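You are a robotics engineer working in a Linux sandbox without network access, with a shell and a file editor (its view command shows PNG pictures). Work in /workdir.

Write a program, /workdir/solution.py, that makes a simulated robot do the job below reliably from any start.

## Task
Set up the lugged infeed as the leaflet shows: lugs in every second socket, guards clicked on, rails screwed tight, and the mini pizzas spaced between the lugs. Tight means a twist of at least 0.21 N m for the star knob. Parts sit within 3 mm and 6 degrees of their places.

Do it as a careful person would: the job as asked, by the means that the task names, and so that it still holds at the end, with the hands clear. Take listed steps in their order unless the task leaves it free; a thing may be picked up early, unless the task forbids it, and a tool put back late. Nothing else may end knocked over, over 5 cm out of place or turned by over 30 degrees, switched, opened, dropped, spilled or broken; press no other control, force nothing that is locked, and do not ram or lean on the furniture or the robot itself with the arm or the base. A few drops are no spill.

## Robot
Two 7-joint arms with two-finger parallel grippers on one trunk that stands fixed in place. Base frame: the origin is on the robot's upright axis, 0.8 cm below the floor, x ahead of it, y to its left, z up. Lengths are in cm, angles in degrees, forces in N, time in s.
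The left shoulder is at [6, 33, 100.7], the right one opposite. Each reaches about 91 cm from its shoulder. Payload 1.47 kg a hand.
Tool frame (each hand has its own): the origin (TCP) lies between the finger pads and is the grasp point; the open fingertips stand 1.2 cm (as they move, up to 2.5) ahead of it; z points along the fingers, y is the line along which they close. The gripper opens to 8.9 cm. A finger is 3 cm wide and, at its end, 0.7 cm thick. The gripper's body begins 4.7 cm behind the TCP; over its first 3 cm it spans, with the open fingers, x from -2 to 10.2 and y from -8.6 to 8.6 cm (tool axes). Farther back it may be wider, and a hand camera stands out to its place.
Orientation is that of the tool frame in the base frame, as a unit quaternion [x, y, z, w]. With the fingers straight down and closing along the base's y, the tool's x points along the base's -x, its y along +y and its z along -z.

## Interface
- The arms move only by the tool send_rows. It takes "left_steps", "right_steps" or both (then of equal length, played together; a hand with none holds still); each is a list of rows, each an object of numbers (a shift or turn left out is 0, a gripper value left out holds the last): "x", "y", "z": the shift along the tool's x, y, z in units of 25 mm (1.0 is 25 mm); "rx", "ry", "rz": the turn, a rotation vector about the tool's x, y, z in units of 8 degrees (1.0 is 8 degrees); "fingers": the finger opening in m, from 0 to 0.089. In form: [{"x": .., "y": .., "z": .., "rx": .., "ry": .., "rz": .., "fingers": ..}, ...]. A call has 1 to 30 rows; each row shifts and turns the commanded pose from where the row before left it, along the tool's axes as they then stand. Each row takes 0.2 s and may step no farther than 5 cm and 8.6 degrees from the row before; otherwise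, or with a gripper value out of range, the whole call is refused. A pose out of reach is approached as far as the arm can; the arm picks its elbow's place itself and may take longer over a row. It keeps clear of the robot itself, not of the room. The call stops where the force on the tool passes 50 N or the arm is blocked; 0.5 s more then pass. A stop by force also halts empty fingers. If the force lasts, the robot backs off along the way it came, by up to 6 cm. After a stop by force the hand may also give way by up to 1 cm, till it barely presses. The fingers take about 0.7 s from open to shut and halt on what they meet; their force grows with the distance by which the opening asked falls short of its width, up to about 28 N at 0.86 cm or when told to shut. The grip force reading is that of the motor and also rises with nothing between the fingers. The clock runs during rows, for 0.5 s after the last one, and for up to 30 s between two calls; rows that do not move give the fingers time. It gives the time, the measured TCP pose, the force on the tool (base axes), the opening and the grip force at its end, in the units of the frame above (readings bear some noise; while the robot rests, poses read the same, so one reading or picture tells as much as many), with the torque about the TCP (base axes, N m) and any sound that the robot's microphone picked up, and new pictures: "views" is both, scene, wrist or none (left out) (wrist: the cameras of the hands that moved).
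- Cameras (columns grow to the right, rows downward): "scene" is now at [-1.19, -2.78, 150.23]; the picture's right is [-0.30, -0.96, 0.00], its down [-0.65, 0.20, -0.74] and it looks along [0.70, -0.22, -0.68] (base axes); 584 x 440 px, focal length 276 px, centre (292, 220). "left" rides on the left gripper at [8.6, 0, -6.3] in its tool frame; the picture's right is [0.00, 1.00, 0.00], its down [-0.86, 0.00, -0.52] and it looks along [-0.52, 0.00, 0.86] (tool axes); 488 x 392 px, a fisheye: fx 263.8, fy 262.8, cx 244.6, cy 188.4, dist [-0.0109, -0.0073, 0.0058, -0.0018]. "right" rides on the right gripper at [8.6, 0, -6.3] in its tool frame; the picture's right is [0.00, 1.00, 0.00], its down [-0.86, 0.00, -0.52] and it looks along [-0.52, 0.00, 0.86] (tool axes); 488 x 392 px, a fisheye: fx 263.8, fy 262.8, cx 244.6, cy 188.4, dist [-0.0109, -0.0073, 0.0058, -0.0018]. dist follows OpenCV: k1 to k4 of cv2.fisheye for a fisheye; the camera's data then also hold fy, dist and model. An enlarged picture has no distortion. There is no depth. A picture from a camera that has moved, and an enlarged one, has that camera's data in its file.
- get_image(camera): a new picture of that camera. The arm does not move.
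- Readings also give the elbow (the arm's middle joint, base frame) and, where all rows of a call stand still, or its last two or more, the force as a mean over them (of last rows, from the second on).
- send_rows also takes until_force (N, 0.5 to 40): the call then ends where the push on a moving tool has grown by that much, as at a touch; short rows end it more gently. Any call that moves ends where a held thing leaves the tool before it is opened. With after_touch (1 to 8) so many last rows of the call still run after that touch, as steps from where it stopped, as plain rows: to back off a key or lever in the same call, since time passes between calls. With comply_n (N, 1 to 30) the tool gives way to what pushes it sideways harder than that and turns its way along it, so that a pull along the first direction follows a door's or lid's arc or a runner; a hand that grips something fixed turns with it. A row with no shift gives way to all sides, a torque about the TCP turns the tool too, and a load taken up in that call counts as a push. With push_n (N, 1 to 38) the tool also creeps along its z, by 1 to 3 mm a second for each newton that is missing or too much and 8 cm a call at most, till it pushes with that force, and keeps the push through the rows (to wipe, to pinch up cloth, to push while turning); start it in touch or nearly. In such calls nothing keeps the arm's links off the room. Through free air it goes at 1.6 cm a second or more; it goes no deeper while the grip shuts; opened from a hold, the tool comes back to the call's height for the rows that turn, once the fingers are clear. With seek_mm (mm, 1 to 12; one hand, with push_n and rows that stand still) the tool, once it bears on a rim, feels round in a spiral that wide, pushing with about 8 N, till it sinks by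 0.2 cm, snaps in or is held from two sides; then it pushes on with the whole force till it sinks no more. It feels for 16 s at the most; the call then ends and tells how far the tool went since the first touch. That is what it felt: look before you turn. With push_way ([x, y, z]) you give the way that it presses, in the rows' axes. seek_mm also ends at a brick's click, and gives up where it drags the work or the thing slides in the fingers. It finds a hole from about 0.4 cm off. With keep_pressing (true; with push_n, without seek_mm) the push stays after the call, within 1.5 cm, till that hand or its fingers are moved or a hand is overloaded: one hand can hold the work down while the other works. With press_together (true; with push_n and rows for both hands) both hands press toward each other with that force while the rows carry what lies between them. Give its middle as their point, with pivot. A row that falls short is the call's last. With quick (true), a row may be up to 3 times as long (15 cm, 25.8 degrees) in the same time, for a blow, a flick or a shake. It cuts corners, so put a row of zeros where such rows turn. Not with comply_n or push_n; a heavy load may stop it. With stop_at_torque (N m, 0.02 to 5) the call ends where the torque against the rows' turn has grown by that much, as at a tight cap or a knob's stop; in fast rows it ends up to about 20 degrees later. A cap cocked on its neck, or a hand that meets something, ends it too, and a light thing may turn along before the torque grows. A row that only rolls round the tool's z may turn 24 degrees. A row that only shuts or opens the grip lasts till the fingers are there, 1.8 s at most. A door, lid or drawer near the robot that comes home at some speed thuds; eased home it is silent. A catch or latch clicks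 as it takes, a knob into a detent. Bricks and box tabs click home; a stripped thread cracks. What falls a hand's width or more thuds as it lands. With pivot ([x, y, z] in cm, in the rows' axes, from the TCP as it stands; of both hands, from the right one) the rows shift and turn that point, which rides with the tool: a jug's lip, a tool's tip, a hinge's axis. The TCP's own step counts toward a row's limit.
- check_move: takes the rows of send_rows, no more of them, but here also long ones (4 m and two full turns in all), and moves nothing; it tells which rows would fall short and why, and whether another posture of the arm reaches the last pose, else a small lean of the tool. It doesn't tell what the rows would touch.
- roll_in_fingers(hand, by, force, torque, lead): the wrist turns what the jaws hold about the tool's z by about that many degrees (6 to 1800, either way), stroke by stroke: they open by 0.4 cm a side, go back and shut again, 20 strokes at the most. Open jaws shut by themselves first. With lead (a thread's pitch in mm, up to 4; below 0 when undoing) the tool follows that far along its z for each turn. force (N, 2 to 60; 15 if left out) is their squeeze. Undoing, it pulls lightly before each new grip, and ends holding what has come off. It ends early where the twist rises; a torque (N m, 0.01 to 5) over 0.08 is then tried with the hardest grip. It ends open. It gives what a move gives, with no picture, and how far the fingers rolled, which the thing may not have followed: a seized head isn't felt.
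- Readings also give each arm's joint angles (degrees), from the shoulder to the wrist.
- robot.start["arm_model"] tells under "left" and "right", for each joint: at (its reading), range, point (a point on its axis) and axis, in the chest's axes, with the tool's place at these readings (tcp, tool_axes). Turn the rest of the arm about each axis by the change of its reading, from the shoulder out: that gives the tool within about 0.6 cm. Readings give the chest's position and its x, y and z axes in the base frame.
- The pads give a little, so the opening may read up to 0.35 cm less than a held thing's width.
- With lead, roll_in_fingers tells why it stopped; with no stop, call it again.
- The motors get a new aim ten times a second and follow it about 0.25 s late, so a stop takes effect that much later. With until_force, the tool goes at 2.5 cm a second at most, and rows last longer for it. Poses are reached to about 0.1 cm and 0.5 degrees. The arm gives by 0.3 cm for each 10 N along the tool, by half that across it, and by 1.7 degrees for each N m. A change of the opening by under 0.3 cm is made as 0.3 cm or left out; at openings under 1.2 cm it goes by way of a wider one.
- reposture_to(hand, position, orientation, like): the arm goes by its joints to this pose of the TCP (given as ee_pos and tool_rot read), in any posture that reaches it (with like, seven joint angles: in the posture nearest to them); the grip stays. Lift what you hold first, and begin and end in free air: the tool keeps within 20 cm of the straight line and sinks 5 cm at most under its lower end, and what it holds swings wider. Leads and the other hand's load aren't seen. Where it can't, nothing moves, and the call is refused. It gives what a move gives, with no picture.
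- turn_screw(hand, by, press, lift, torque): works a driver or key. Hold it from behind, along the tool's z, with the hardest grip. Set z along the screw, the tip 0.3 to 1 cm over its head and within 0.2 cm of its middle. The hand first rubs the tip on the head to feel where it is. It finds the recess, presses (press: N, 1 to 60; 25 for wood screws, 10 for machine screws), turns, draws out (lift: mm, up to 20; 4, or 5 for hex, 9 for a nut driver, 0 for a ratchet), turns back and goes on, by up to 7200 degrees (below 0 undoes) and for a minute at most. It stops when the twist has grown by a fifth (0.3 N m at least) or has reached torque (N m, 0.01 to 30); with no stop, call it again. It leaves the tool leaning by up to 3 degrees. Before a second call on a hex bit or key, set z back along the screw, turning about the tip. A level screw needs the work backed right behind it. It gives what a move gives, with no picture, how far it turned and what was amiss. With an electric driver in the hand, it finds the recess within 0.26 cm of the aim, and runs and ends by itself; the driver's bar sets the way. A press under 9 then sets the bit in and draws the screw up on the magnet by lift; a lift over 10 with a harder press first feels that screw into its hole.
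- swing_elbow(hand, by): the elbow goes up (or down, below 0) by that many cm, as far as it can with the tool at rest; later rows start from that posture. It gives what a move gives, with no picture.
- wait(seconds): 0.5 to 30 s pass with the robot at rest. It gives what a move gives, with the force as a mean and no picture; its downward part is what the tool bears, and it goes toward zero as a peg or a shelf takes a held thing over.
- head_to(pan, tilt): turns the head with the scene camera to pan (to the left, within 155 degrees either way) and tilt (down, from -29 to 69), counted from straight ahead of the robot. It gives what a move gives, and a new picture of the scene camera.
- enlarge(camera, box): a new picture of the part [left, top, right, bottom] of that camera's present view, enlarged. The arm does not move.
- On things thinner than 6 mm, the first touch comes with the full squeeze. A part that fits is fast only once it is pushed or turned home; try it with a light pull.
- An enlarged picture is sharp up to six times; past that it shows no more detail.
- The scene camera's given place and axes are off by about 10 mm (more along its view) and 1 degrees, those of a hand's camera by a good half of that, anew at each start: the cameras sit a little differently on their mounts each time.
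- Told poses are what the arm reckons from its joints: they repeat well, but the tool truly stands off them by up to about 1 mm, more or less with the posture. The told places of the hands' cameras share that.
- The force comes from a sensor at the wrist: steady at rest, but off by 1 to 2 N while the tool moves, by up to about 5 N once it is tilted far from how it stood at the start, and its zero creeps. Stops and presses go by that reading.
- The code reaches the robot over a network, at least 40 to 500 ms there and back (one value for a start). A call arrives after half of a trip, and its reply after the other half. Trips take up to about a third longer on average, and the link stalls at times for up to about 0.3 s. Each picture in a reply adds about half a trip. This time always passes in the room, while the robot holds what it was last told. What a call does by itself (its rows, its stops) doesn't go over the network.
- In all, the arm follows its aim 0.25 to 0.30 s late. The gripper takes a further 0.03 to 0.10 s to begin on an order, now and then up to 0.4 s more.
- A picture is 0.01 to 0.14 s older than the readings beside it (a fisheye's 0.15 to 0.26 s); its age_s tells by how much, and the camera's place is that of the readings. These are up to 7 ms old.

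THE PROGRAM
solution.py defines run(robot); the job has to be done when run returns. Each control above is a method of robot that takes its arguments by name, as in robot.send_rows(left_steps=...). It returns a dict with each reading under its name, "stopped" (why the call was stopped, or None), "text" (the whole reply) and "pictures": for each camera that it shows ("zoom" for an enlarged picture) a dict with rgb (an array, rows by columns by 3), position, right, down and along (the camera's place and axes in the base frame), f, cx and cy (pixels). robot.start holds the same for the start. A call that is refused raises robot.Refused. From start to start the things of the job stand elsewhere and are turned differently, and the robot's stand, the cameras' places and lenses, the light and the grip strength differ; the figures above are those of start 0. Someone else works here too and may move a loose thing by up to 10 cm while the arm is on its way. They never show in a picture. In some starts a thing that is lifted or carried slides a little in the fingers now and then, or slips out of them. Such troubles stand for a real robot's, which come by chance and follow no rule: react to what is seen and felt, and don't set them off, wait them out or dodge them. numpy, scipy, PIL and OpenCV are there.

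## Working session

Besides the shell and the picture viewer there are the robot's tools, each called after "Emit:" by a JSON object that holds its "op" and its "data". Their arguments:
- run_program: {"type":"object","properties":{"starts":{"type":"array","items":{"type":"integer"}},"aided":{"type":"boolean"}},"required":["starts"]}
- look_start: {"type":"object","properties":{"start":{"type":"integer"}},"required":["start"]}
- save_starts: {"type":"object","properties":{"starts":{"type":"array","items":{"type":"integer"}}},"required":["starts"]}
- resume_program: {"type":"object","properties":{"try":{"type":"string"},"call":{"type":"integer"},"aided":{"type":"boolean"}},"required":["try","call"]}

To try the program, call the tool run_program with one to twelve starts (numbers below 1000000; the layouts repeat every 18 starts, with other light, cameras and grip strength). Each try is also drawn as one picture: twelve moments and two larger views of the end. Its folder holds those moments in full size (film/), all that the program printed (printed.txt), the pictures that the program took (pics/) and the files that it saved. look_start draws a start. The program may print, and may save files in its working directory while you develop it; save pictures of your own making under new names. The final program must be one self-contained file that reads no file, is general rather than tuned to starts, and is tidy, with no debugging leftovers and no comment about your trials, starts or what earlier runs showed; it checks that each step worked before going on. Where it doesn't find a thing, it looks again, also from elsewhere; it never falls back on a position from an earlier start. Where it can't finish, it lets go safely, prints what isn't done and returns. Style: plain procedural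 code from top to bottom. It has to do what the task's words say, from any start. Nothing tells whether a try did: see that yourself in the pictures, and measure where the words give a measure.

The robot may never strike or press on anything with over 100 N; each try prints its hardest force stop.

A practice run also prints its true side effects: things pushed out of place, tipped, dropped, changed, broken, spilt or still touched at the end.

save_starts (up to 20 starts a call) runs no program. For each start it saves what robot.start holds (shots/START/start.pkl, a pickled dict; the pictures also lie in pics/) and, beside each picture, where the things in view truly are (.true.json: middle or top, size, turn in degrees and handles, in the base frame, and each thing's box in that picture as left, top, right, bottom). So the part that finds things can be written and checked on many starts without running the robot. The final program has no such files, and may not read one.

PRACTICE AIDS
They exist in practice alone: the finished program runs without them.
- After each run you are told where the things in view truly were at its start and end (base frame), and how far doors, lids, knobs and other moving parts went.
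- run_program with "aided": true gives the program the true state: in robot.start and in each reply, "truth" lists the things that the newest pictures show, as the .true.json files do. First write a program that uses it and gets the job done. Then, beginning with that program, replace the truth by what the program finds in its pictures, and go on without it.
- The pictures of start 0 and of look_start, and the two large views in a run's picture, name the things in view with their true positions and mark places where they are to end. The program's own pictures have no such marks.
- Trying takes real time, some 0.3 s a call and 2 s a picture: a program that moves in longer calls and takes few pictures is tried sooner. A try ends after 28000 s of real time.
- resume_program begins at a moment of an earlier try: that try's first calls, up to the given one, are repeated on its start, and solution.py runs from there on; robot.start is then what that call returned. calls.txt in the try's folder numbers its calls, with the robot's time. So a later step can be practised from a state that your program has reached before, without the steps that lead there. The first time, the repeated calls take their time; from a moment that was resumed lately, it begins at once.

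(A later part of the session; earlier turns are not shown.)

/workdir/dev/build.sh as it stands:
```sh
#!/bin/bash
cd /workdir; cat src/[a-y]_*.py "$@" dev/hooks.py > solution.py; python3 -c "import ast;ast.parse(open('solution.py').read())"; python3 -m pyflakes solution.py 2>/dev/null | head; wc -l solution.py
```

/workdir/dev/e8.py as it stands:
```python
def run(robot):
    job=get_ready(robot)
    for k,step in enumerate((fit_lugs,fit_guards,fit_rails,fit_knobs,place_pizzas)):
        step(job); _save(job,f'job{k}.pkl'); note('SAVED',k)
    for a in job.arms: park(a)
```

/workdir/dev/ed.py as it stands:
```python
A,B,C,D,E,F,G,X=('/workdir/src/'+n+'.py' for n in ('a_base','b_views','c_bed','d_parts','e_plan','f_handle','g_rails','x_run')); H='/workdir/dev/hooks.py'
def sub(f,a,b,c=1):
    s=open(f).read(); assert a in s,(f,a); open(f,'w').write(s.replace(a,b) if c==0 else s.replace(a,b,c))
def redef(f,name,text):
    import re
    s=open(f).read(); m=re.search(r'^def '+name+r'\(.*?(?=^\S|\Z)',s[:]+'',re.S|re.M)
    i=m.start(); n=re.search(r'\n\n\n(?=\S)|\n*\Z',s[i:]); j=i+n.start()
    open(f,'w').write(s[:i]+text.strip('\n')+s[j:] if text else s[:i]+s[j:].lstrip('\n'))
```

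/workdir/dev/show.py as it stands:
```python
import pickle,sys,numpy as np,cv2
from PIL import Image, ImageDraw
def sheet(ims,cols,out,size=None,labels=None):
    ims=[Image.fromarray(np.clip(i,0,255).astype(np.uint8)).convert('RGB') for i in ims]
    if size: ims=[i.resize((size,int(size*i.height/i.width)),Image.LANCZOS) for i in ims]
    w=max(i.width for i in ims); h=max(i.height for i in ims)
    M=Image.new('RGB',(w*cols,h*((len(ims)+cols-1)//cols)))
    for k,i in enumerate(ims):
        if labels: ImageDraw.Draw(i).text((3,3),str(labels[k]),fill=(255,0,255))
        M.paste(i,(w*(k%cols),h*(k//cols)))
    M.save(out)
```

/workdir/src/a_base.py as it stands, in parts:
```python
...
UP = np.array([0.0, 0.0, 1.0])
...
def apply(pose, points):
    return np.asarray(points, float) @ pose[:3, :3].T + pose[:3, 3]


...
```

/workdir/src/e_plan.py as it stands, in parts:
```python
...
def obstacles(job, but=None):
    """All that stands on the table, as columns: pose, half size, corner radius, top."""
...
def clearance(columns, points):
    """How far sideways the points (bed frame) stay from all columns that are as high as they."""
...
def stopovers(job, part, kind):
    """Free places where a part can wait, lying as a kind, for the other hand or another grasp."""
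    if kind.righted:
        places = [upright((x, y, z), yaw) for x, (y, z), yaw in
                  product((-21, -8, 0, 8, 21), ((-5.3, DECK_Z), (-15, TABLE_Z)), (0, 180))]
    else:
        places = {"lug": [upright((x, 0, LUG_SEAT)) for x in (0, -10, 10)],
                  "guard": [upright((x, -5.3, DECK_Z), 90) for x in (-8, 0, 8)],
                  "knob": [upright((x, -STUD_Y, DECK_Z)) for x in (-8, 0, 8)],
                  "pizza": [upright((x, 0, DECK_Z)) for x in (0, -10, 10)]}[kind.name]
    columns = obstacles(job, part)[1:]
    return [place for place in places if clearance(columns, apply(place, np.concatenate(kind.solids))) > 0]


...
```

```bash
cd /workdir && cat src/b_views.py src/c_bed.py src/d_parts.py
```

```text
# ---------------------------------------------------------------- pictures

def gripper_solids(opening):
    """The gripper's outline as convex pieces in the tool frame; the two pads come first."""
    half, tip = opening / 2, tip_ahead(opening)
    finger = [box(1.5, (half, half + 0.7), (tip - 3.5, tip)),
              box(1.6, (half + 0.3, half + 1.3), (tip - 4.0, tip - 1.1)),
              np.r_[box(1.8, (half, half + 1.4), (tip - 4.1,)),
                    box(1.8, (half, half + 3.5), (tip - 6.05,))],
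              box(1.8, (half, 0.72 * half + 5.4), (tip - 7.5, tip - 6.3))]
    return ([piece * (1, side, 1) for piece in finger for side in (1, -1)]
            + [box((-2.5, 4.0), 4.9, (-6.0, -4.7)), box((4.0, 10.2), 2.5, (-6.0, -4.7)),
               box(4.2, 4.2, (-16.0, -7.7))])


def project(view, points, precision=np.float32):
    """The pixels at which a view shows these points."""
    lens = view.lens
    x, y, z = np.moveaxis(apply(inv(view.pose), points), -1, 0)
    if lens.get("model") == "fisheye":
        radius = np.hypot(x, y) + 1e-9
        angle = np.minimum(np.arctan2(radius, z), 1.5)
        scale = angle * np.polyval([*lens["dist"][::-1], 1], angle ** 2) / radius
    else:
        scale = np.sign(lens["f"]) / np.maximum(z * np.sign(lens["f"]), 1e-3)
    return np.stack([lens["cx"] + lens["f"] * x * scale,
                     lens["cy"] + lens.get("fy", lens["f"]) * y * scale], -1).astype(precision)


def sample(image, pixels, outside=0):
    return cv2.remap(image.astype(np.float32), pixels[..., 0], pixels[..., 1], cv2.INTER_LINEAR,
                     borderValue=outside)


def silhouette(view, solids, pose, margin=0):
    """The pixels that convex pieces cover."""
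    canvas = np.zeros(view.rgb.shape[:2], np.uint8)
    for solid in solids:
        hull = cv2.convexHull(project(view, apply(pose, solid)))
        cv2.fillConvexPoly(canvas, np.round(hull * 16).astype(np.int32), 1, shift=4)
    return cv2.dilate(canvas, disc(margin)) > 0


def disc(radius):
    return cv2.getStructuringElement(cv2.MORPH_ELLIPSE, (2 * radius + 1, 2 * radius + 1))


def told_pose(picture):
    axes = np.column_stack([picture["right"], picture["down"], picture["along"]])
    return frame(picture["position"], Rotation.from_matrix(axes).as_rotvec(degrees=True))


def scene_view(picture):
    return SimpleNamespace(lens=picture, rgb=picture["rgb"], pose=told_pose(picture),
                           hidden=np.zeros(picture["rgb"].shape[:2], bool))


def hand_view(arm, picture):
    """A hand camera's picture with its true place, even colours and the gripper masked."""
    view = scene_view(picture)
    view.rgb = (picture["rgb"] * arm.gain).astype(np.float32)
    view.told = view.pose
    view.pose = view.told @ arm.mount
    view.tool = view.told @ inv(arm.camera)
    view.hidden = silhouette(view, gripper_solids(arm.opening)[:8], view.tool, 3)
    rows, columns = np.indices(view.hidden.shape)
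    view.hidden |= rows > picture["cy"] + 0.6 * picture["f"]
    view.hidden |= np.hypot(rows - picture["cy"], columns - picture["cx"]) > picture["f"]
    return view


def look(arm):
    return hand_view(arm, arm.robot.get_image(camera=arm.name)["pictures"][arm.name])


def look_closely(arm, points):
    """An enlarged view that just holds these points."""
    whole = SimpleNamespace(lens=arm.lens, pose=arm.pose @ arm.camera @ arm.mount)
    size = np.array(arm.lens["rgb"].shape[1::-1])
    pixels = np.clip(project(whole, points), 0, size)
    half = np.clip(np.ptp(pixels, axis=0).max() / 2, 45, 150)
    middle = np.clip((pixels.min(0) + pixels.max(0)) / 2, half, size - half)
    reply = arm.robot.enlarge(camera=arm.name, box=[int(v) for v in (*middle - half, *middle + half)])
    return hand_view(arm, reply["pictures"]["zoom"])


def plan_view(view, plane, half, scale):
    """The view redrawn square to a plane, around its origin, at so many pixels a cm."""
    xs, ys = (np.arange(-round(h * scale), round(h * scale) + 1) / scale for h in half)
    pixels = project(view, apply(plane, np.stack(np.meshgrid(xs, ys, 0.0), -1)[:, :, 0]))
    eye = apply(inv(plane), view.pose[:3, 3])
    lens = {"f": -eye[2] * scale, "cx": (eye[0] - xs[0]) * scale, "cy": (eye[1] - ys[0]) * scale}
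    return SimpleNamespace(lens=lens, pose=plane @ frame(eye), rgb=sample(view.rgb, pixels),
                           hidden=sample(view.hidden, pixels, 1) > 0.01, scale=scale,
                           corner=plane @ frame((xs[0], ys[0], 0)))


def point_at(plan, column, row):
    return apply(plan.corner, (column / plan.scale, row / plan.scale, 0))


def outline(plan, solids, pose):
    """Points of the solids (in their own frame) on their visible silhouette, with its normals."""
    points, normals = [], []
    for solid in solids:
        corners = solid[cv2.convexHull(project(plan, apply(pose, solid)), returnPoints=False)[:, 0]]
        corners = np.r_[corners, corners[:1]]
        sides = np.diff(project(plan, apply(pose, corners)), axis=0)
        run = np.r_[0, np.cumsum(norm(sides, axis=1))]
        steps = np.arange(0, run[-1], 0.12 * plan.scale)
        sides = sides[np.searchsorted(run, steps, "right") - 1]
        points.append(np.column_stack([np.interp(steps, run, axis) for axis in corners.T]))
        normals.append(sides[:, ::-1] * np.float32((1, -1)) / norm(sides, axis=1, keepdims=True))
    points, normals = np.concatenate(points), np.concatenate(normals)
    beyond = project(plan, apply(pose, points)) + 2 * normals
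    free = sample(silhouette(plan, solids, pose) | plan.hidden, beyond[None], 1)[0] < 0.5
    return points[free], normals[free]


def edges_near(plan, field, pixels, normals, reach):
    """How far along each normal the field falls most steeply, in cm; NaN where it hardly does."""
    steps = np.arange(-round(reach * plan.scale) - 1, round(reach * plan.scale) + 2, dtype=np.float32)
    inner, outer = (sample(field, pixels[:, None] + (steps[:, None] + side) * normals[:, None])
                    for side in (-0.08 * plan.scale, 0.08 * plan.scale))
    before, fall, after = ((inner - outer)[:, k:len(steps) - 2 + k] for k in range(3))
    merit = ((fall > before) & (fall >= after) & (fall > 1)) * np.abs(fall) ** 0.5
    best = np.arange(len(pixels)), (merit / (1 + (steps[1:-1] / steps[-1]) ** 2)).argmax(1)
    gaps = steps[1:-1] + (before - after) / np.minimum(2 * (before - 2 * fall + after), -1e-6)
    return np.where(merit[best] > 0, gaps[best] / plan.scale, np.nan)


def fit_outline(plan, field, solids, place, spreads):
    """Finds the changes for which the solids at place(changes) lie on the field's edges.

    Gives the share of the outline that does so, and the pose.
    """
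    changes, spreads = np.zeros(len(spreads)), np.array(spreads, float)
    for reach in (0.8, 0.5, 0.3, 0.2, 0.15):
        points, normals = outline(plan, solids, place(changes * spreads))
        if len(points) < 6:
            return 0.0, place(changes * spreads)
        pixels = project(plan, apply(place(changes * spreads), points))
        gaps = np.nan_to_num(edges_near(plan, field, pixels, normals, reach), nan=1e3)

        def misfit(trial):
            moved = project(plan, apply(place(trial * spreads), points), float) - pixels
            misses = (gaps - (moved * normals).sum(1) / plan.scale) / (0.6 * reach)
            return np.r_[misses / np.hypot(1, misses), 0.5 * trial]

        result = least_squares(misfit, changes, method="lm", max_nfev=40)
        changes = result.x
    return np.mean(np.abs(result.fun[:len(points)]) < 0.75), place(changes * spreads)


# ---------------------------------------------------------------- measuring the bed

def bed_patterns():
    """How bright the bed and how brown its chain look from above, at two pixels a cm."""
    x, y = np.abs(np.meshgrid(np.arange(-66, 67) / 2, np.arange(-22, 23) / 2))
    brown = 1.0 * ((np.abs(wrap(x, 5)) < 1.55) & (x < 27) & (y < 1.45))
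    bright = 1.0 * ((x < BED_HALF[0]) & (y < BED_HALF[1])) - brown
    bright[(np.abs(x - BLOCK_X) < 1.65) & (y < 2.15)] = -1.5
    return [cv2.GaussianBlur(pattern.astype(np.float32), (0, 0), 0.7)
            for pattern in (bright, brown[20:-20, 12:-12])]


def match_bed(view, guess, leeway, yaws, heights):
    """The score and the pose at which the bed's patterns suit a view best."""
    bright, brown = bed_patterns()
    results = []
    for yaw, height in product(yaws, heights):
        plane = guess @ upright((0, 0, height), yaw)
        plan = plan_view(view, plane, (33 + leeway, 11 + leeway), 2)
        plan.rgb[plan.hidden] = view.rgb[::8, ::8].mean((0, 1))
        grain = np.indices(plan.hidden.shape, np.float32).sum(0) % 2
        warmth = (plan.rgb[..., 0] - plan.rgb[..., 2]) / (plan.rgb.sum(2) + 30) + 0.02 * grain
        scores = (cv2.matchTemplate(plan.rgb.mean(2) + 20 * grain, bright, cv2.TM_CCOEFF_NORMED)
                  + cv2.matchTemplate(warmth[20:-20, 12:-12], brown, cv2.TM_CCOEFF_NORMED))
        _, score, _, (column, row) = cv2.minMaxLoc(scores / 2)
        middle = point_at(plan, column + 66, row + 22)
        across = bearing(middle) - 90
        results.append((score, upright(middle, across + wrap(yaw_of(plane) - across, 180))))
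    return max(results, key=lambda result: result[0])


def bed_in_scene(view):
    """The score and the rough pose of the bed in the scene camera's view."""
    ahead = apply(upright((0, 0, WORK_HEIGHT), bearing(view.pose[:3, 2])), (65, 0, 0))
    _, bed = match_bed(view, upright(ahead), 40, np.arange(0, 180, 2.5), (-6, -3, 0, 3))
    return match_bed(view, bed, 6, np.arange(-2, 2.1, 0.5), range(-4, 5))


def socket_middle(view, guess):
    """The middle of the empty socket's brown top near a pose, or None."""
    plan = plan_view(view, guess, (3.8, 3.8), 30)
    red, _, blue = cv2.split(cv2.GaussianBlur(plan.rgb, (0, 0), 1.2) + 5)
    brown = (red > 1.1 * blue) & (red < 1.9 * blue) & ~plan.hidden
    if brown.mean() < 0.06:
        return None
    brown &= np.abs(np.log(red / np.percentile(red[brown], 60))) < 0.16
    x, y = np.abs(np.meshgrid(*[np.arange(-55, 56) / 30] * 2))
    ring = (x < 1.55) & (y < 1.45) & ((x > 0.67) | (y > 0.88))
    scores = cv2.matchTemplate(np.float32(brown), np.float32(1.5 * ring - 0.5), cv2.TM_CCORR)
    scores = cv2.GaussianBlur(scores, (0, 0), 2) / ring.sum()
    _, score, _, (column, row) = cv2.minMaxLoc(scores)
    if score < 0.62 or plan.hidden[row:row + 111, column:column + 111].any():
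        return None
    row, column = ndimage.center_of_mass(np.maximum(scores - 0.95 * score, 0))
    return point_at(plan, column + 55, row + 55)


def socket_marks(view, bed):
    """The empty sockets in a view: their places in the bed frame, and where they seem to be."""
    marks = [((x, 0, 0), socket_middle(view, bed @ frame((x, 0, 0)))) for x in SOCKET_XS]
    marks = [mark for mark in marks if mark[1] is not None]
    return np.reshape(marks, (-1, 2, 3)).transpose(1, 0, 2)


def adjust(arm, sightings):
    """Solves for the camera's mount and the bed's pose; gives the usual misfit in cm."""
    def unpack(values):
        return frame(values[:3], values[3:6]), arm.bed @ upright(values[6:9], values[9])

    def misses(values):
        mount, bed = unpack(values)
        found = []
        for (view, places, marks), sag in zip(sightings, values[10:].reshape(-1, 3)):
            rays = apply(inv(view.pose), marks)
            expected = apply(inv(view.told @ mount), apply(bed, places) + sag)
            found.append(np.cross(expected, rays / norm(rays, axis=1, keepdims=True)))
        return np.concatenate(found)

    spreads = np.r_[[0.6] * 6, [20] * 4, [0.035] * 3 * len(sightings)]
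    values = least_squares(lambda v: np.r_[misses(v).ravel() / 0.025, v / spreads],
                           np.zeros(len(spreads)), loss="soft_l1", f_scale=2, x_scale=0.1).x
    misfit = np.median(norm(misses(values), axis=1))
    arm.mount, arm.bed = unpack(values)
    return misfit


def viewpoint(arm, place, height, turn=0, tilt=20, back=0):
    """A tool pose with the camera this high over a place in the bed frame, looking back at it."""
    point = apply(arm.bed, place)
    heading = yaw_of(arm.bed) + 90 + turn
    tilt = np.clip(norm((point - arm.shoulder)[:2]) - 30, 0, tilt)
    pose = tool_pose((0, 0, 0), heading, lean(tilt, heading))
    eye = apply(upright(point, heading), (back, 0, height))
    return within_reach(arm, shifted(pose, eye - (pose @ arm.camera)[:3, 3]))


def find_bed(robot, arms):
    """The bed's rough pose, from the scene camera once the arms are out of its way."""
    pan, tilt = robot.start["head pan, tilt"]
    for arm in arms:
        arm.bed = upright((0, 0, WORK_HEIGHT), pan) @ upright((65, 0, 0), -90)
        park(arm)
    for turn in (0, -30, 30, -60, 60):
        reply = robot.head_to(pan=pan + turn, tilt=48 if turn else tilt)
        score, bed = bed_in_scene(scene_view(reply["pictures"]["scene"]))
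        if score > 0.48:
            return bed
    raise Unfinished("the infeed was not found")


def calibrate(arm):
    """Measures the bed with this arm's camera, and with it how that camera sits on the hand."""
    near = [x for x in SOCKET_XS[1:-1] if norm((apply(arm.bed, (x, 0, 0)) - arm.shoulder)[:2]) < 80]
    first, middle, last = near[0], np.mean(near), near[-1]
    for x, height in ((middle, 33), (first, 28), (last, 28)):
        go(arm, viewpoint(arm, (x, 0, 0), height, tilt=28), FULL_OPENING)
        view = look(arm)
        score, bed = match_bed(view, arm.bed, 14, np.arange(-5, 5.1), np.arange(-6, 6.1, 0.5))
        if score > 0.45:
            break
    else:
        raise Unfinished("the infeed was not found from above")
    table = plan_view(view, bed @ frame((x, 14, TABLE_Z)), (15, 3), 2)
    arm.bed, arm.gain = bed, TABLE_COLOUR / np.median(table.rgb[~table.hidden], axis=0)
    view = hand_view(arm, view.lens)
    sightings = [(view, *socket_marks(view, arm.bed))]
    for x, turn, tilt, back in ((middle, 0, 35, -3), (first, 0, 0, 7), (last, 0, 0, 7),
                                (last, 90, 0, 7), (first, 90, 0, 7),
                                (first, -90, 0, 7), (last, -90, 0, 7)):
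        adjust(arm, sightings)
        go(arm, viewpoint(arm, (x, 0, 0), 16, turn, tilt, back), FULL_OPENING)
        view = look_closely(arm, apply(arm.bed, box((x - 7.5, x + 7.5), 2.5, (0,))))
        sightings.append((view, *socket_marks(view, arm.bed)))
    if sum(len(marks) > 1 for _, _, marks in sightings) < 5 or adjust(arm, sightings) > 0.06:
        raise Unfinished("the infeed could not be measured")


# ---------------------------------------------------------------- finding the parts

def rings(*profile, middle=(0, 0)):
    """Points on a round body, given as pairs of radius and height."""
    angles = np.radians(np.arange(0, 360, 15))
    return np.array([(middle[0] + radius * np.cos(a), middle[1] + radius * np.sin(a), z)
                     for radius, z in profile for a in angles])


def channels(plan):
    return cv2.split(cv2.GaussianBlur(plan.rgb, (0, 0), max(0.6, 0.04 * plan.scale)) + 5)


def blueness(red, green, blue):
    """Like the four that follow: a field that falls at the part's edge, and the part's pixels."""
    return 10 * np.log((blue + 20) / (red + 20)), (blue > 1.65 * red) & (blue > 1.33 * green)


def yellowness(red, green, blue):
    yellow = (green > 1.4 * blue) & (green > blue + 30) & (np.abs(red / green - 1.16) < 0.22)
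    return 12 * np.minimum(np.log((red + 10) / (blue + 10)), 1.0), yellow


def greenness(red, green, blue):
    return (green - red) / 7, (green > 1.27 * red) & (green > 1.12 * blue) & (blue > 0.95 * red)


def brownness(red, green, blue):
    return 8 * np.log((red + 20) / (blue + 20)), ndimage.binary_fill_holes(red > 1.42 * blue)


def blackness(red, green, blue):
    return -12 * np.log(green + blue + 20), (blue < 125) & (np.abs(np.log(red / blue) + 0.1) < 0.25)


def round_spots(plan, field, radius):
    """The pixels around which the field falls on all sides at about this radius."""
    slopes = [cv2.Sobel(field, -1, *order, scale=plan.scale / 8) for order in ((1, 0), (0, 1))]
    size = np.hypot(*slopes) + 4
    x, y = np.meshgrid(*[np.arange(-2.5 * plan.scale, 2.5 * plan.scale + 1) / plan.scale] * 2)
    distance = np.hypot(x, y) + 1e-6
    ring = np.exp(-((distance - radius) / 0.25) ** 2)
    return sum(cv2.filter2D(slope / size, -1, -way / distance * ring / ring.sum())
               for slope, way in zip(slopes, (x, y))) > 0.42


def make_kind(name, colour, solids, levels, symmetry, least_quality):
    """A kind of part. Its levels are the heights at which it may rest, the usual one first."""
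    return SimpleNamespace(name=name, colour=colour, solids=solids, levels=levels, symmetry=symmetry,
                           least_quality=least_quality, round=symmetry < 180, righted=None)


def toppled(kind, width, height, yaw=0, angle=90, underside=()):
    """The kind as it lies after falling over, to be gripped across a width at its former height."""
    solids = [*kind.solids, *underside]
    fall = frame(turn=(0, angle, 0)) @ upright((0, 0, -height), yaw)
    middle = -apply(fall, np.concatenate(solids))[:, 2].min()
    fall = raised(fall, middle)
    fallen = make_kind(kind.name, kind.colour, [apply(fall, solid) for solid in solids],
                       (TABLE_Z, DECK_Z, TABLE_Z + 2), 360, 0.45)
    fallen.righted, fallen.fall, fallen.width, fallen.middle = kind, fall, width, middle
    return fallen


BLADE = np.r_[box(0.5, 1.3, (1.5, 4.48)), box(0.4, 1.4, (1.5, 4.48)), box(0.4, 1.3, (1.4, 4.58))]
PEG = box(0.4, 0.6, (0, 1.5))
STRIP = np.r_[box(22.0, (-0.2, 0.6), (1.5,)), box(22.0, (0.6,), (0.3,))]
LOBES = np.concatenate([rings((0.67, 1.42), (0.75, 1.67), (0.75, 2.45), (0.58, 2.7), middle=(x, 0))
                        for x in (-0.9, 0.9)])
STAR = [apply(upright((0, 0, 0), yaw), LOBES) for yaw in (0, 60, 120)]
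HUB = rings((0.96, 0), (0.96, 1.5))
CRUST = rings((2.7, 0.2), (2.7, 1.2), (2.5, 1.7))

LUG = make_kind("lug", blueness, [BLADE], (TABLE_Z + 0.6, LUG_SEAT, DECK_Z), 180, 0.25)
GUARD = make_kind("guard", yellowness, [box(2.0, 2.5, (0, 2.0))], (TABLE_Z, DECK_Z), 180, 0.45)
RAIL = make_kind("rail", greenness, [STRIP], (TABLE_Z, DECK_Z, 2.5), 360, 0.4)
KNOB = make_kind("knob", blackness, STAR, (TABLE_Z, DECK_Z, KNOB_SEAT + 0.5), 60, 0.6)
PIZZA = make_kind("pizza", brownness, [CRUST], (TABLE_Z + 0.8, DECK_Z, TABLE_Z), 15, 0.55)
KINDS = [LUG, GUARD, RAIL, KNOB, PIZZA]
FALLEN = [toppled(LUG, 2.8, 3.3, underside=[PEG]), toppled(LUG, 1.0, 3.3, 90, underside=[PEG]),
          toppled(GUARD, 5.0, 1.0), toppled(GUARD, 4.0, 1.0, 90),
          toppled(KNOB, 3.08, 2.05, angle=70, underside=[HUB])]
LOOKOUTS = [(-39, -4), (-36, -14), (-18, -14), (0, -14), (18, -14), (36, -14), (42, -1),
            (-24, 17), (24, 17), (-34, 19), (34, 19), (-52, -6), (54, -6), (-20, 0), (0, 0), (20, 0)]


def bounds(kind):
    points = np.concatenate(kind.solids)
    return points.min(0), points.max(0)


def fit_part(plan, kind, place, spreads):
    """The quality, from 0 to 1, and the pose of a part fitted to a plan view."""
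    field, coloured = kind.colour(*channels(plan))
    share, pose = fit_outline(plan, field, kind.solids, place, spreads)
    shown = silhouette(plan, kind.solids, pose) & ~plan.hidden
    return share * min(1, 1.25 * coloured[shown].sum() / max(shown.sum(), plan.scale ** 2)), pose


def measure(view, kind, guess, spreads=(1, 1, 20)):
    """Refines a part's pose; gives the fit's quality and the pose.

    The spreads tell how far x, y and the turn may be off; three more also free the height and the tilt.
    """
    low, high = bounds(kind)
    middle = apply(guess, (low + high) / 2)
    half = np.maximum(high - low, high[2] - low[2])[:2] / 2 + 2.5
    plan = plan_view(view, upright(middle, yaw_of(guess)), half, 12 if kind is RAIL else 24)
    if plan.hidden[silhouette(plan, kind.solids, guess)].mean() > 0.45:
        return 0.0, guess

    def place(change):
        x, y, turn, z, *tilt = np.r_[change, 0, 0, 0][:6]
        return shifted(turned(guess, (*tilt, turn), middle), (x, y, z))

    return fit_part(plan, kind, place, spreads)


def blobs(view, kind, height):
    """Rough poses, at the height of their middles, of what looks like parts of a kind."""
    low, high = bounds(kind)
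    plan = plan_view(view, upright((*view.pose[:2, 3], height)), [1.2 * (view.pose[2, 3] - height)] * 2, 6)
    field, coloured = kind.colour(*channels(plan))
    if kind.name == "knob":
        coloured &= round_spots(plan, field, 1.6)
    labels, count = ndimage.label(coloured & ~plan.hidden)
    for label in range(1, count + 1):
        pixels = np.argwhere(labels == label)[:, ::-1]
        centre, (width, depth), angle = cv2.minAreaRect(np.float32(pixels))
        size = len(pixels) / plan.scale ** 2 / np.prod((high - low)[:2])
        whole = kind is not RAIL or abs(max(width, depth) / plan.scale - 44) < 1.5
        if kind.name == "knob" or (0.5 < size < 5 and whole):
            yield upright(point_at(plan, *centre), angle + 90 * ((width > depth) != (kind is RAIL)))


def colours_at(view, pose, points):
    return sample(view.rgb, project(view, apply(pose, points))[None])[0]


def with_tabs_right(view, rail):
    """The rail's pose, turned round if its steel tabs are on the other side of the green strip."""
    tabs = box((-16, -14, 14, 16), (-3.6, -2.8, -2.0), (0.4,))
    return max((rail, rail @ upright((0, 0.4, 0), 180)), key=lambda pose: np.abs(
        colours_at(view, pose, tabs) - colours_at(view, pose, tabs * (0.75, 1, 1))).sum())


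def topping_of(view, pizza):
    red, green, _ = colours_at(view, pizza, rings((0.6, 1.7), (1.1, 1.7), (1.6, 1.7))).T
    return "spinach" if np.sum(green > 1.1 * red) > np.sum(red > 1.4 * green) else "pepperoni"


def seen_at(view, bed, level):
    """The view for parts at a level: for those on the table, the bed is masked."""
    if level >= LUG_SEAT - 0.5:
        return view
    hidden = view.hidden | silhouette(view, [box((x, x + 3.1), BED_HALF[1], (DECK_Z,))
                                             for x in np.arange(-31, 30, 3.1)], bed, 1)
    return SimpleNamespace(**{**vars(view), "hidden": hidden})


def parts_in(view, bed, kind, level):
    """The parts of a kind that a view from above shows at a level, with poses in the bed frame."""
    view, middle = seen_at(view, bed, level), np.mean(bounds(kind), axis=0)
    for blob in blobs(view, kind, bed[2, 3] + level + middle[2]):
        if on_bed(inv(bed) @ blob) != (level >= LUG_SEAT):
            continue
        turns = {"lug": (0, yaw_of(bed) - yaw_of(blob)), "guard": (0, 90), "knob": (0, 20, 40)}.get(kind.name, (0,))
        if kind.righted:
            turns = range(0, 360, 45 if kind.name == "knob" else 90)
        quality, pose = max((measure(view, kind, blob @ upright((0, 0, 0), turn) @ frame(-middle))
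                             for turn in turns), key=lambda fit: fit[0])
        if quality >= kind.least_quality:
            pose = with_tabs_right(view, pose) if kind is RAIL else pose
            yield SimpleNamespace(kind=kind, pose=inv(bed) @ pose, fitted=False, placed=False,
                                  quality=quality - 0.03 * kind.levels.index(level) - 0.05 * bool(kind.righted),
                                  topping=topping_of(view, pose) if kind is PIZZA else None)


def distance(pose, other):
    return norm(pose[:2, 3] - other[:2, 3])


def nearest_arm(job, place):
    return min(job.arms, key=lambda arm: norm(apply(arm.bed, place) - arm.shoulder))


def look_over(job, x, y):
    """Looks down on a place and brings the list of parts up to date.

    Once a part has gone astray, its kind is also looked for on the bed and lying on its side.
    """
    arm = nearest_arm(job, (x, y, 0))
    go(arm, viewpoint(arm, (x, y, TABLE_Z), 27, tilt=25), FULL_OPENING)
    view = look(arm)
    for part in job.parts:
        if part.fitted and part.kind is not RAIL:
            view.hidden |= silhouette(view, part.kind.solids, arm.bed @ part.pose, 1)
    seen = [part for kind in KINDS + FALLEN for level in kind.levels
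            if kind.name == job.astray or (level == kind.levels[0] and not kind.righted)
            for part in parts_in(view, arm.bed, kind, level)]
    below = inv(arm.bed) @ view.pose
    older = [part for part in job.parts if not part.fitted and distance(part.pose, below) > 5]
    job.parts = [part for part in job.parts if part.fitted]
    for part in sorted(seen, key=lambda part: -part.quality) + older:
        if all(other.kind.name != part.kind.name or distance(other.pose, part.pose) > 2.9 for other in job.parts):
            job.parts.append(part)


def on_bed(pose):
    return bool(np.all(np.abs(pose[:2, 3]) < BED_HALF))


def find(job, kind, goal, topping=None):
    """The loose part of a kind that lies nearest to a goal; searches the table if none is known."""
    usual = {"lug": (-39, -4), "rail": goal[:2, 3], "pizza": (42, -1)}.get(kind.name, (goal[0, 3], -99))
    spots = sorted(LOOKOUTS, key=lambda spot: norm(np.subtract(spot, usual)))
    while True:
        loose = [part for part in job.parts
                 if part.kind.name == kind.name and part.topping == topping and not part.fitted]
        if loose:
            return min(loose, key=lambda part: distance(part.pose, goal) - 100 * on_bed(part.pose))
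        if not spots:
            raise Unfinished(f"no loose {kind.name} was found")
        look_over(job, *spots.pop(0))
```

```bash
cd /workdir && cat src/g_rails.py dev/t_plan.py dev/summ.py dev/env.py; ls; ls runs 2>/dev/null | tail -30
```

```text
# ---------------------------------------------------------------- handling the rails

RAIL_HOVER = 2.2
EASY_ROLL, MOST_ROLL = 18, 26


def bar_pinch(heading, pitch, roll):
    """A grip across the middle of the bar, with the tool rolled about the bar to reach farther."""
    middle = (0, 0, 0.75 + 0.35 * abs(np.sin(np.radians(roll))))
    pose = frame(middle, (roll, 0, 0)) @ tool_pose((0, 0, 0), heading, lean(pitch, 0))
    lowest = apply(pose, gripper_solids(2.6)[:2])[..., 2].min()
    return SimpleNamespace(pose=pose @ frame((0, 0, (0.1 - lowest) / pose[2, 2])), middle=middle,
                           roll=roll, width=1.4, opening=2.6, cost=abs(roll) + 0.2 * abs(pitch))


def tab_pinch(x, heading, pitch):
    """A grip across a tab, whose sides stay square to the pads however far the tool leans."""
    slant = 1.5 * np.sin(np.radians(pitch))
    tip = (x, -2.6 - slant * (heading < 0), 0.1 + slant)
    pose = tool_pose(tip, heading, lean(pitch, heading)) @ frame((0, 0, -tip_ahead(4.2)))
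    return SimpleNamespace(pose=pose, middle=tip, roll=0, width=3.0, opening=4.2, cost=pitch)


def workable(job, rail, arm, tool, opening):
    return (effort(arm, tool, RAIL_HOVER) < np.inf and
            clearance(obstacles(job, rail), apply(raised(tool, 0.3), gripper_points(opening))) > 0.3)


def first_holds(job, rail, pose, pinches):
    """The arms and pinches that work on the rail at a pose, the easiest first."""
    options = sorted(product(job.arms, pinches), key=lambda option: option[1].cost + 0.1 * effort(
        option[0], pose @ option[1].pose, RAIL_HOVER))
    return ((arm, pinch) for arm, pinch in options if workable(job, rail, arm, pose @ pinch.pose, pinch.opening))


def rail_legs(job, rail, way, pinches, end_for):
    """The ways to take the rail to an end pose, where the tool is rolled as little as it can be."""
    for arm, pinch in first_holds(job, rail, rail.pose, pinches):
        for roll in sorted(range(-MOST_ROLL, MOST_ROLL + 1, 2), key=abs)[:1 if way is drag_rail else None]:
            tool = end_for(arm) @ turned(pinch.pose, (roll - pinch.roll, 0, 0), pinch.middle)
            if workable(job, rail, arm, tool, pinch.opening):
                yield SimpleNamespace(arm=arm, pinch=pinch, way=way, end=end_for(arm), tool=arm.bed @ tool)


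def rail_routes(job, rail, goal):
    """A rail is dragged within easy reach, carried to the deck, and from there set on its studs."""
    rolls = range(-MOST_ROLL, MOST_ROLL + 1, 2)
    if rail.placed and on_bed(rail.pose):
        pinches = [bar_pinch(*style) for style in product((0, 180), PITCHES[:11], rolls)]
        yield from rail_legs(job, rail, seat_rail, pinches, lambda arm: goal)
    lifts = [bar_pinch(heading, 0, roll) for heading, roll in product((0, 180), rolls)]
    drags = [tab_pinch(*style) for style in product((-STUD_X, STUD_X), (90, -90), range(0, 56, 4))]

    def strain(pose):
        roll = next((pinch.cost for _, pinch in first_holds(job, rail, pose, lifts)), np.inf)
        return max(roll, EASY_ROLL - 4) + 0.3 * distance(pose, rail.pose)

    present = strain(rail.pose)
    if present > EASY_ROLL:
        (x, y), yaw = rail.pose[:2, 3], 180 * round(yaw_of(rail.pose) / 180)
        places = [upright((x + np.sign(x) * shift, new_y, TABLE_Z), yaw) for shift, new_y in
                  product(range(0, 15, 2), np.arange(11.8 if yaw else 15.2, 18, 0.9))]
        for cost, place in sorted(((strain(place), place) for place in places), key=lambda pair: pair[0]):
            if cost < present - 3:
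                yield from rail_legs(job, rail, drag_rail, drags, lambda arm: place)
    yield from rail_legs(job, rail, carry_rail, lifts, lambda arm: shifted(goal, (10 * arm.side, 0.18 * goal[1, 3], 0)))


def survey_rail(arm, rail):
    """Measures a rail from high enough to see both its ends."""
    go(arm, viewpoint(arm, rail.pose[:3, 3], 25, tilt=25), FULL_OPENING)
    quality, pose = measure(look(arm), RAIL, arm.bed @ rail.pose, (1, 1, 3))
    if quality < RAIL.least_quality:
        raise Mishap("the rail is not where it was")
    rail.pose = inv(arm.bed) @ pose


def pinch_rail(arm, rail, pinch):
    """Feels for the surface beside the rail with the fingertips, and shuts them."""
    tool = arm.bed @ rail.pose @ pinch.pose
    go(arm, within_reach(arm, raised(tool, HOVER)), pinch.opening)
    strip = box(pinch.middle[0] + np.linspace(-2.5, 2.5, 9), (0.2,), (1.5,))
    if greenness(*colours_at(look(arm), arm.bed @ rail.pose, strip).T + 5)[1].mean() < 0.5:
        raise Mishap("the rail is not where it was")
    settle(arm, raised(tool, RAIL_HOVER))
    if lower(arm, tool, 3, 0.6) > 0.35:
        raise Mishap("the fingers met something")
    move(arm, arm.aim @ frame((0, 0, 0.6 * np.tan(np.radians(abs(pinch.roll))) - 0.1)))
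    close_on(arm, pinch.width)


def drag_rail(arm, leg):
    if not move(arm, raised(leg.tool, arm.aim[2, 3] + 0.1 - leg.tool[2, 3]), 0.4, until_force=15):
        raise Mishap("the rail is stuck")


def carry_rail(arm, leg):
    """Lifts the rail over the lugs, turns it round there if need be, and lays it on the deck."""
    heading = heading_and_swing(leg.tool)[0]
    half_turns = round((heading_and_swing(arm.aim)[0] - heading) / 180)
    over = apply(arm.bed, (leg.end[0, 3], -RAIL_Y, 9.5))
    move(arm, within_reach(arm, raised(arm.aim, 3)), 0.3)
    for pose in (tool_pose(over, heading + 180 * half_turns), tool_pose(over, heading), raised(leg.tool, 2)):
        travel(arm, within_reach(arm, pose), 7, 2)
    lower(arm, leg.tool, 4, 0.8)


def seat_rail(arm, leg):
    move(arm, raised(arm.aim, RAIL_HOVER), 0.5)
    move(arm, raised(leg.tool, RAIL_HOVER), 1)
    feel_in(arm, leg.tool, STUD_TOP - DECK_Z, 0.35, 3, (-2, -1, 0, 1, 2))


def fit_rail(job, goal, side):
    """Brings the rail from one side of the table to its goal and checks that it lies there."""
    for _ in range(12):
        rail = find(job, RAIL, upright((25 * side, 17, 0)))
        arm = nearest_arm(job, rail.pose[:3, 3])
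        try:
            survey_rail(arm, rail)
            if distance(rail.pose, goal) < 0.3:
                rail.pose, rail.fitted = goal, True
                return
            leg = next(rail_routes(job, rail, goal), None)
            if leg is None:
                raise Unfinished("no hand can get at a rail")
            arm = leg.arm
            pinch_rail(arm, rail, leg.pinch)
            leg.way(arm, leg)
            rail.pose, rail.placed = leg.end, True
            let_go(arm, leg.pinch.opening)
        except (Mishap, job.robot.Refused) as trouble:
            if arm.width:
                rail.pose = inv(arm.bed) @ arm.pose @ inv(leg.pinch.pose)
            recover(job, arm, rail, trouble)
    raise Unfinished("a rail could not be fitted")
exec(open('/workdir/dev/env.py').read())
from layouts import bed_of,STANDS
def world(s):
    b,T=bed_of(s); bed=upright(b[:3],b[3])
    arms=[SimpleNamespace(name=n,shoulder=np.array(SHOULDERS[n]),bed=bed,side=1 if n=='right' else -1) for n in ('right','left')]
    job=SimpleNamespace(parts=[],fixtures=[(upright((-39.4,-4.05,0)),(5.1,7.1),0,TABLE_Z+2)],arms=[a for a in arms if norm((apply(bed,(10*a.side,0,0))-a.shoulder)[:2])<80])
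    for t in T:
        for k in KINDS:
            if k.name in t['name']:
                P=inv(bed)@upright(t['centre'],t['yaw']+30*(k is KNOB))@frame((0,1.95*(k is RAIL),0)); P[2,3]=k.levels[0]
                job.parts.append(SimpleNamespace(kind=k,pose=P,fitted=False,placed=False,topping=t['name'].split()[0] if k is PIZZA else None))
    return job
def sim(job,kind,goal,top=None):
    out=''
    for _ in range(3):
        loose=[p for p in job.parts if p.kind is kind and p.topping==top and not p.fitted]
        if not loose: loose=[SimpleNamespace(kind=kind,pose=upright((40,-1,kind.levels[0]) if kind is PIZZA else (goal[0,3]*.3,-11,TABLE_Z),20),fitted=False,placed=False,topping=top)]; job.parts+=loose
        part=min(loose,key=lambda p:distance(p.pose,goal)); leg=route(job,part,goal)
        if leg.cost==np.inf: out+='FAIL'; break
        out+=f'{leg.arm.name[0]}{180-tilt_of(leg.grasp.pose):.0f}'; part.pose=leg.end; part.placed=True
        if leg.final: out+=f'/{leg.stroke}'*(kind is KNOB); break
    part.pose,part.fitted=goal,True; return out
if __name__=='__main__':
  for s in map(int,sys.argv[1:]):
    job=world(s); t=time.time(); o=[sim(job,LUG,upright((x,0,-1.4))) for x in SOCKET_XS[::-2]]+['|']+[sim(job,GUARD,upright((x,0,.3))) for x in(28.9,-28.9)]+['|']
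    for p,g in zip([p for p in job.parts if p.kind is RAIL],(upright((0,-3.8,.3)),upright((0,3.8,.3),180))): p.pose,p.fitted=g,True
    o+=[sim(job,KNOB,upright((x,y,KNOB_SEAT))) for y in(6.55,-6.55) for x in(-15,15)]+['|']+[sim(job,PIZZA,upright((x,0,.3)),"spinach" if x%20 else "pepperoni") for x in SOCKET_XS[1::2]]
    print(s,*o,round(time.time()-t),flush=True)
import sys,re
# one line per leg: part, arm, pitch, taps, result
for d in sys.argv[1:]:
    print('==',d); out=''
    cal={}
    L=open(f'/workdir/runs/{d}/log.txt').read().splitlines()
    for i,l in enumerate(L):
        b=l[12:].strip(); n=l[:4].strip()
        if b.startswith('adjust'): cal[b.split()[1]]=b.split('->')[1]+L[i+1][12:].strip()
        elif b.startswith('> fit') or b.startswith('> lay') or b.startswith('> draw'):
            for k,v in cal.items(): print(k,v)
            cal={}
            if out: print(out)
            m=re.search(r'\((-?[\d.]+),(-?[\d.]+)',b); out=f'{n} {" ".join(b.split("(")[0].split()[1:])} {float(m[1]):.0f},{float(m[2]):.0f}:' if m else f'{n} {b}'
        elif b.startswith('route'):
            m=re.search(r'leg\[(\w)\w+ c(\S+) grasp\(.*?t([\d.]+)\)',b); out+=f' [{m[1]}{180-float(m[3]):.0f}]' if m else ' [none]'
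        elif b.startswith(('> drag_r','> carry_r','> seat_r')): out+=' ['+b[2]+b.split('rleg[w')[1].split(' end')[0]+']'
        elif b.startswith('INHAND'):
            v=[float(x) for x in re.findall(r'-?[\d.]+',b)]
            if max(map(abs,v[:3]))>.28 or v[3]>2: out+=' {'+b+'}'
        elif b.startswith('held_twist'): out+=b.split('->')[1].strip().replace('0.','.')
        elif b.startswith('twist'): out+='+' if '-> True' in b else ' T'+re.search(r'T\[(.*?)\]',b)[1].split()[-1]
        elif b.startswith('lower'): out+=' '+b.split('->')[1].split()[0]
        elif b.startswith('q '): out+=' q'+b[2:] if float(b[2:])<.8 else ''
        elif b.startswith(('PRINT','STOP','REFUSED')) and 'torque grew' not in b: out+=f' <{n} {b.replace("PRINT Trying again, since ","").split("hand): ")[-1][:45]}>'
        elif b.startswith('HEARD'): out+=' '+b[15:-2]
        elif b.startswith('look_over'): out+=' L'
        elif b.startswith('END') or 'Error' in l or 'Unfinished' in l: out+='\n'+l
    print(out)
import sys,glob,pickle,time,json
sys.path.insert(0,'/workdir/dev')
for _f in sorted(glob.glob('/workdir/src/[a-y]_*.py')): exec(compile(open(_f).read(),_f,'exec'))
from show import sheet
np.set_printoptions(suppress=True,precision=2,linewidth=200)
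def fake(d,mount=None):
    return SimpleNamespace(gain=np.ones(3),mount=np.eye(4) if mount is None else mount,camera=d['camera'],opening=d['opening'],name=d['hand'])
def views(run):
    f=open(f'/workdir/runs/{run}/views.pkl','rb'); V={}
    while True:
        try: d=pickle.load(f)
        except EOFError: return V
        V[d['n']]=d
def view_of(d):
    pic=dict(d['pic'],rgb=cv2.imdecode(d['pic']['rgb'],1))
    return hand_view(SimpleNamespace(gain=d['gain'],mount=d['mount'],camera=d['camera'],opening=d['opening']),pic)
def inspections(run,name):
    import re
    L=open(f'/workdir/runs/{run}/log.txt').read().splitlines()
    for i,l in enumerate(L):
        m=re.search(r'inspect \w+ '+name+r'\((\S+),(\S+),(\S+) y(\S+)',l)
        if m:
            t=re.search(r'true \[(.*)\]',L[i+3]) if i+3<len(L) else None
            yield int(l[:4]),upright([float(m[k]) for k in (1,2,3)],float(m[4])),(np.array(t[1].split(),float) if t else None)
def drawn(v,kind,pose,col=(255,0,255)):
    im=np.clip(v.rgb,0,255).astype(np.uint8).copy(); im[v.hidden]=im[v.hidden]//2+np.uint8([0,40,40])
    cv2.drawContours(im,cv2.findContours(np.uint8(silhouette(v,kind.solids,pose)),cv2.RETR_LIST,cv2.CHAIN_APPROX_NONE)[0],-1,col,1); return im
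def true_bed(V):
    b=V[max(V)]['bed']; P={}
    for d in V.values():
        for t in d['truth'] or []:
            l=apply(inv(b),t['centre'])
            if 'lug' in t['name'] and abs(l[1])<.5 and abs(l[2]-.9)<.4 and abs(l[0])<26: P[round(l[0]/5)*5]=t['centre']
    u=np.array(list(P)); A=np.linalg.lstsq(np.c_[np.ones(len(u)),u],np.array(list(P.values())),rcond=None)[0]
    return upright(A[0],bearing(A[1]))
dev
pics
runs
shots
solution.py
src
start0
002_start0
003_start0
008_start0
009_start0
010_start0
011_start0
012_start1
012_start17
012_start2
012_start5
013_start1
013_start17
014_start0
014_start1
014_start17
014_start5
015_start13
015_start2
015_start3
015_start7
016_start7
017_start7
```

```bash
cd /workdir && python3 - <<'E'
exec(open('dev/ed.py').read())
sub(E,'''    columns = obstacles(job, part)[1:]
    return [place for place in places if clearance(columns, apply(place, np.concatenate(kind.solids))) > 0]''','''    columns, body = obstacles(job, part)[1:], np.concatenate(kind.solids) * 0.9 + 0.1 * UP
    return [place for place in places if clearance(columns, apply(place, body)) > 0]''')
E
(python3 dev/t_plan.py 0 2 4 6 8 10 12 14 16 > /tmp/p0.txt &  python3 dev/t_plan.py 1 3 5 7 9 11 13 15 17 > /tmp/p1.txt; wait; cat /tmp/p0.txt /tmp/p1.txt)
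```

```text
0 l8r0 l8r0 r22 l16 l4 l0 | r0 l0 | r22/120 r0/240 l0/240 r0/240 | r4 r0 r0 r0 r0 2
2 l0r0 l30 l8 l0 l0 l0 | l0r0 r0l0 | l0/240 r8/120 l0/240 r0/240 | r0l0 r12 r4 r8 r0 2
4 l4r0 l4r0 l12 l0 l0 l0 | r0 r0l0 | l8/120 r0/240 l0/240 r0/240 | r0l4 r8 r0 r0 r0 2
6 l0r4 l0r4 l22 l4 l0 l0 | r4 l0l0 | l12/120 r4/120 l0/240 r0/240 | r16 r4 r0 r8 r0 2
8 l0r0 l30 l8 l0 l0 l0 | r0 l0l0 | l4/120 r0/240 l0/240 r0/240 | r0l0 r8 r0 r0 r0 2
10 l0r4 l22 l4 l0 l0 l0 | r0 l0 | l4/120 r4/120 l0/240 r0/240 | r4l0 r4l0 r4 r0 r0 2
12 l0r0 l0r0 l22 l4 l0 l0 | r4r0 r4l0 | l12/120 r0/240 l0/240 r0/240 | r8 r0 r0 r0 r0 2
14 l22r12 l22r12 l38 l16 l4 l0 | FAIL l0 | r8l22/60 r30/60 l0/240 r0/240 | FAIL FAIL r12 r8 r4 2
16 l0r0 l22 l4 l0 l0 l0 | r0 l12l0 | l0/240 r4/120 l0/240 r0/240 | r0l0 r12 r0 r0 r0 2
1 l4r0 l4r0 l12 l0 l0 l0 | r0 l0l0 | l8/120 r0/240 l0/240 r0/240 | r0l4 r4 r0 r0 r0 2
3 l4r0 l4r0 l22 l8 l0 l0 | r0 l0 | l30/120 r0/240 l0/240 r0/240 | r16 r0 r0 r0 r0 2
5 l4r0 l12 l0 l0 l0 l0 | r0 l0 | l0/240 r8/120 l0/240 l0/240 | r4l0 r4l0 r4 r0 r0 2
7 l0r0 l0r0 l22 l4 l0 l0 | r0r0 l0 | l16/120 r0/240 l0/240 r0/240 | r12 r0 r0 r0 r0 2
9 l0r8 l0r8 l16 l4 l0 l0 | r0 l0 | l22/120 r0/240 l0/240 r0/240 | r8l0 r8 r0 r0 r0 2
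11 l4r0 l4r0 l30 l12 l0 l0 | r4r0 l0 | r30/120 r0/240 l0/240 r0/240 | r8 r0 r0 r0 r0 2
13 l16r4 l16r4 l22 l8 l0 l0 | r0 l4l0 | l22/60 r8/120 l0/240 r0/240 | r0l16 r16 r0 r0 r0 2
15 l0r0 l0r0 l22 l8 l0 l0 | r0 l0 | l22/120 r0/240 l0/240 r0/240 | r4 r0 r0 r0 r0 2
17 r8 r0 r0 r30 r22 r8 | r0 r0 | r0/240 r0/240 r0/240 r0/240 | r0 r0 r0 r0 r0 1
```

```bash
cd /workdir && dev/build.sh dev/e8.py
```

```text
1509 solution.py
```

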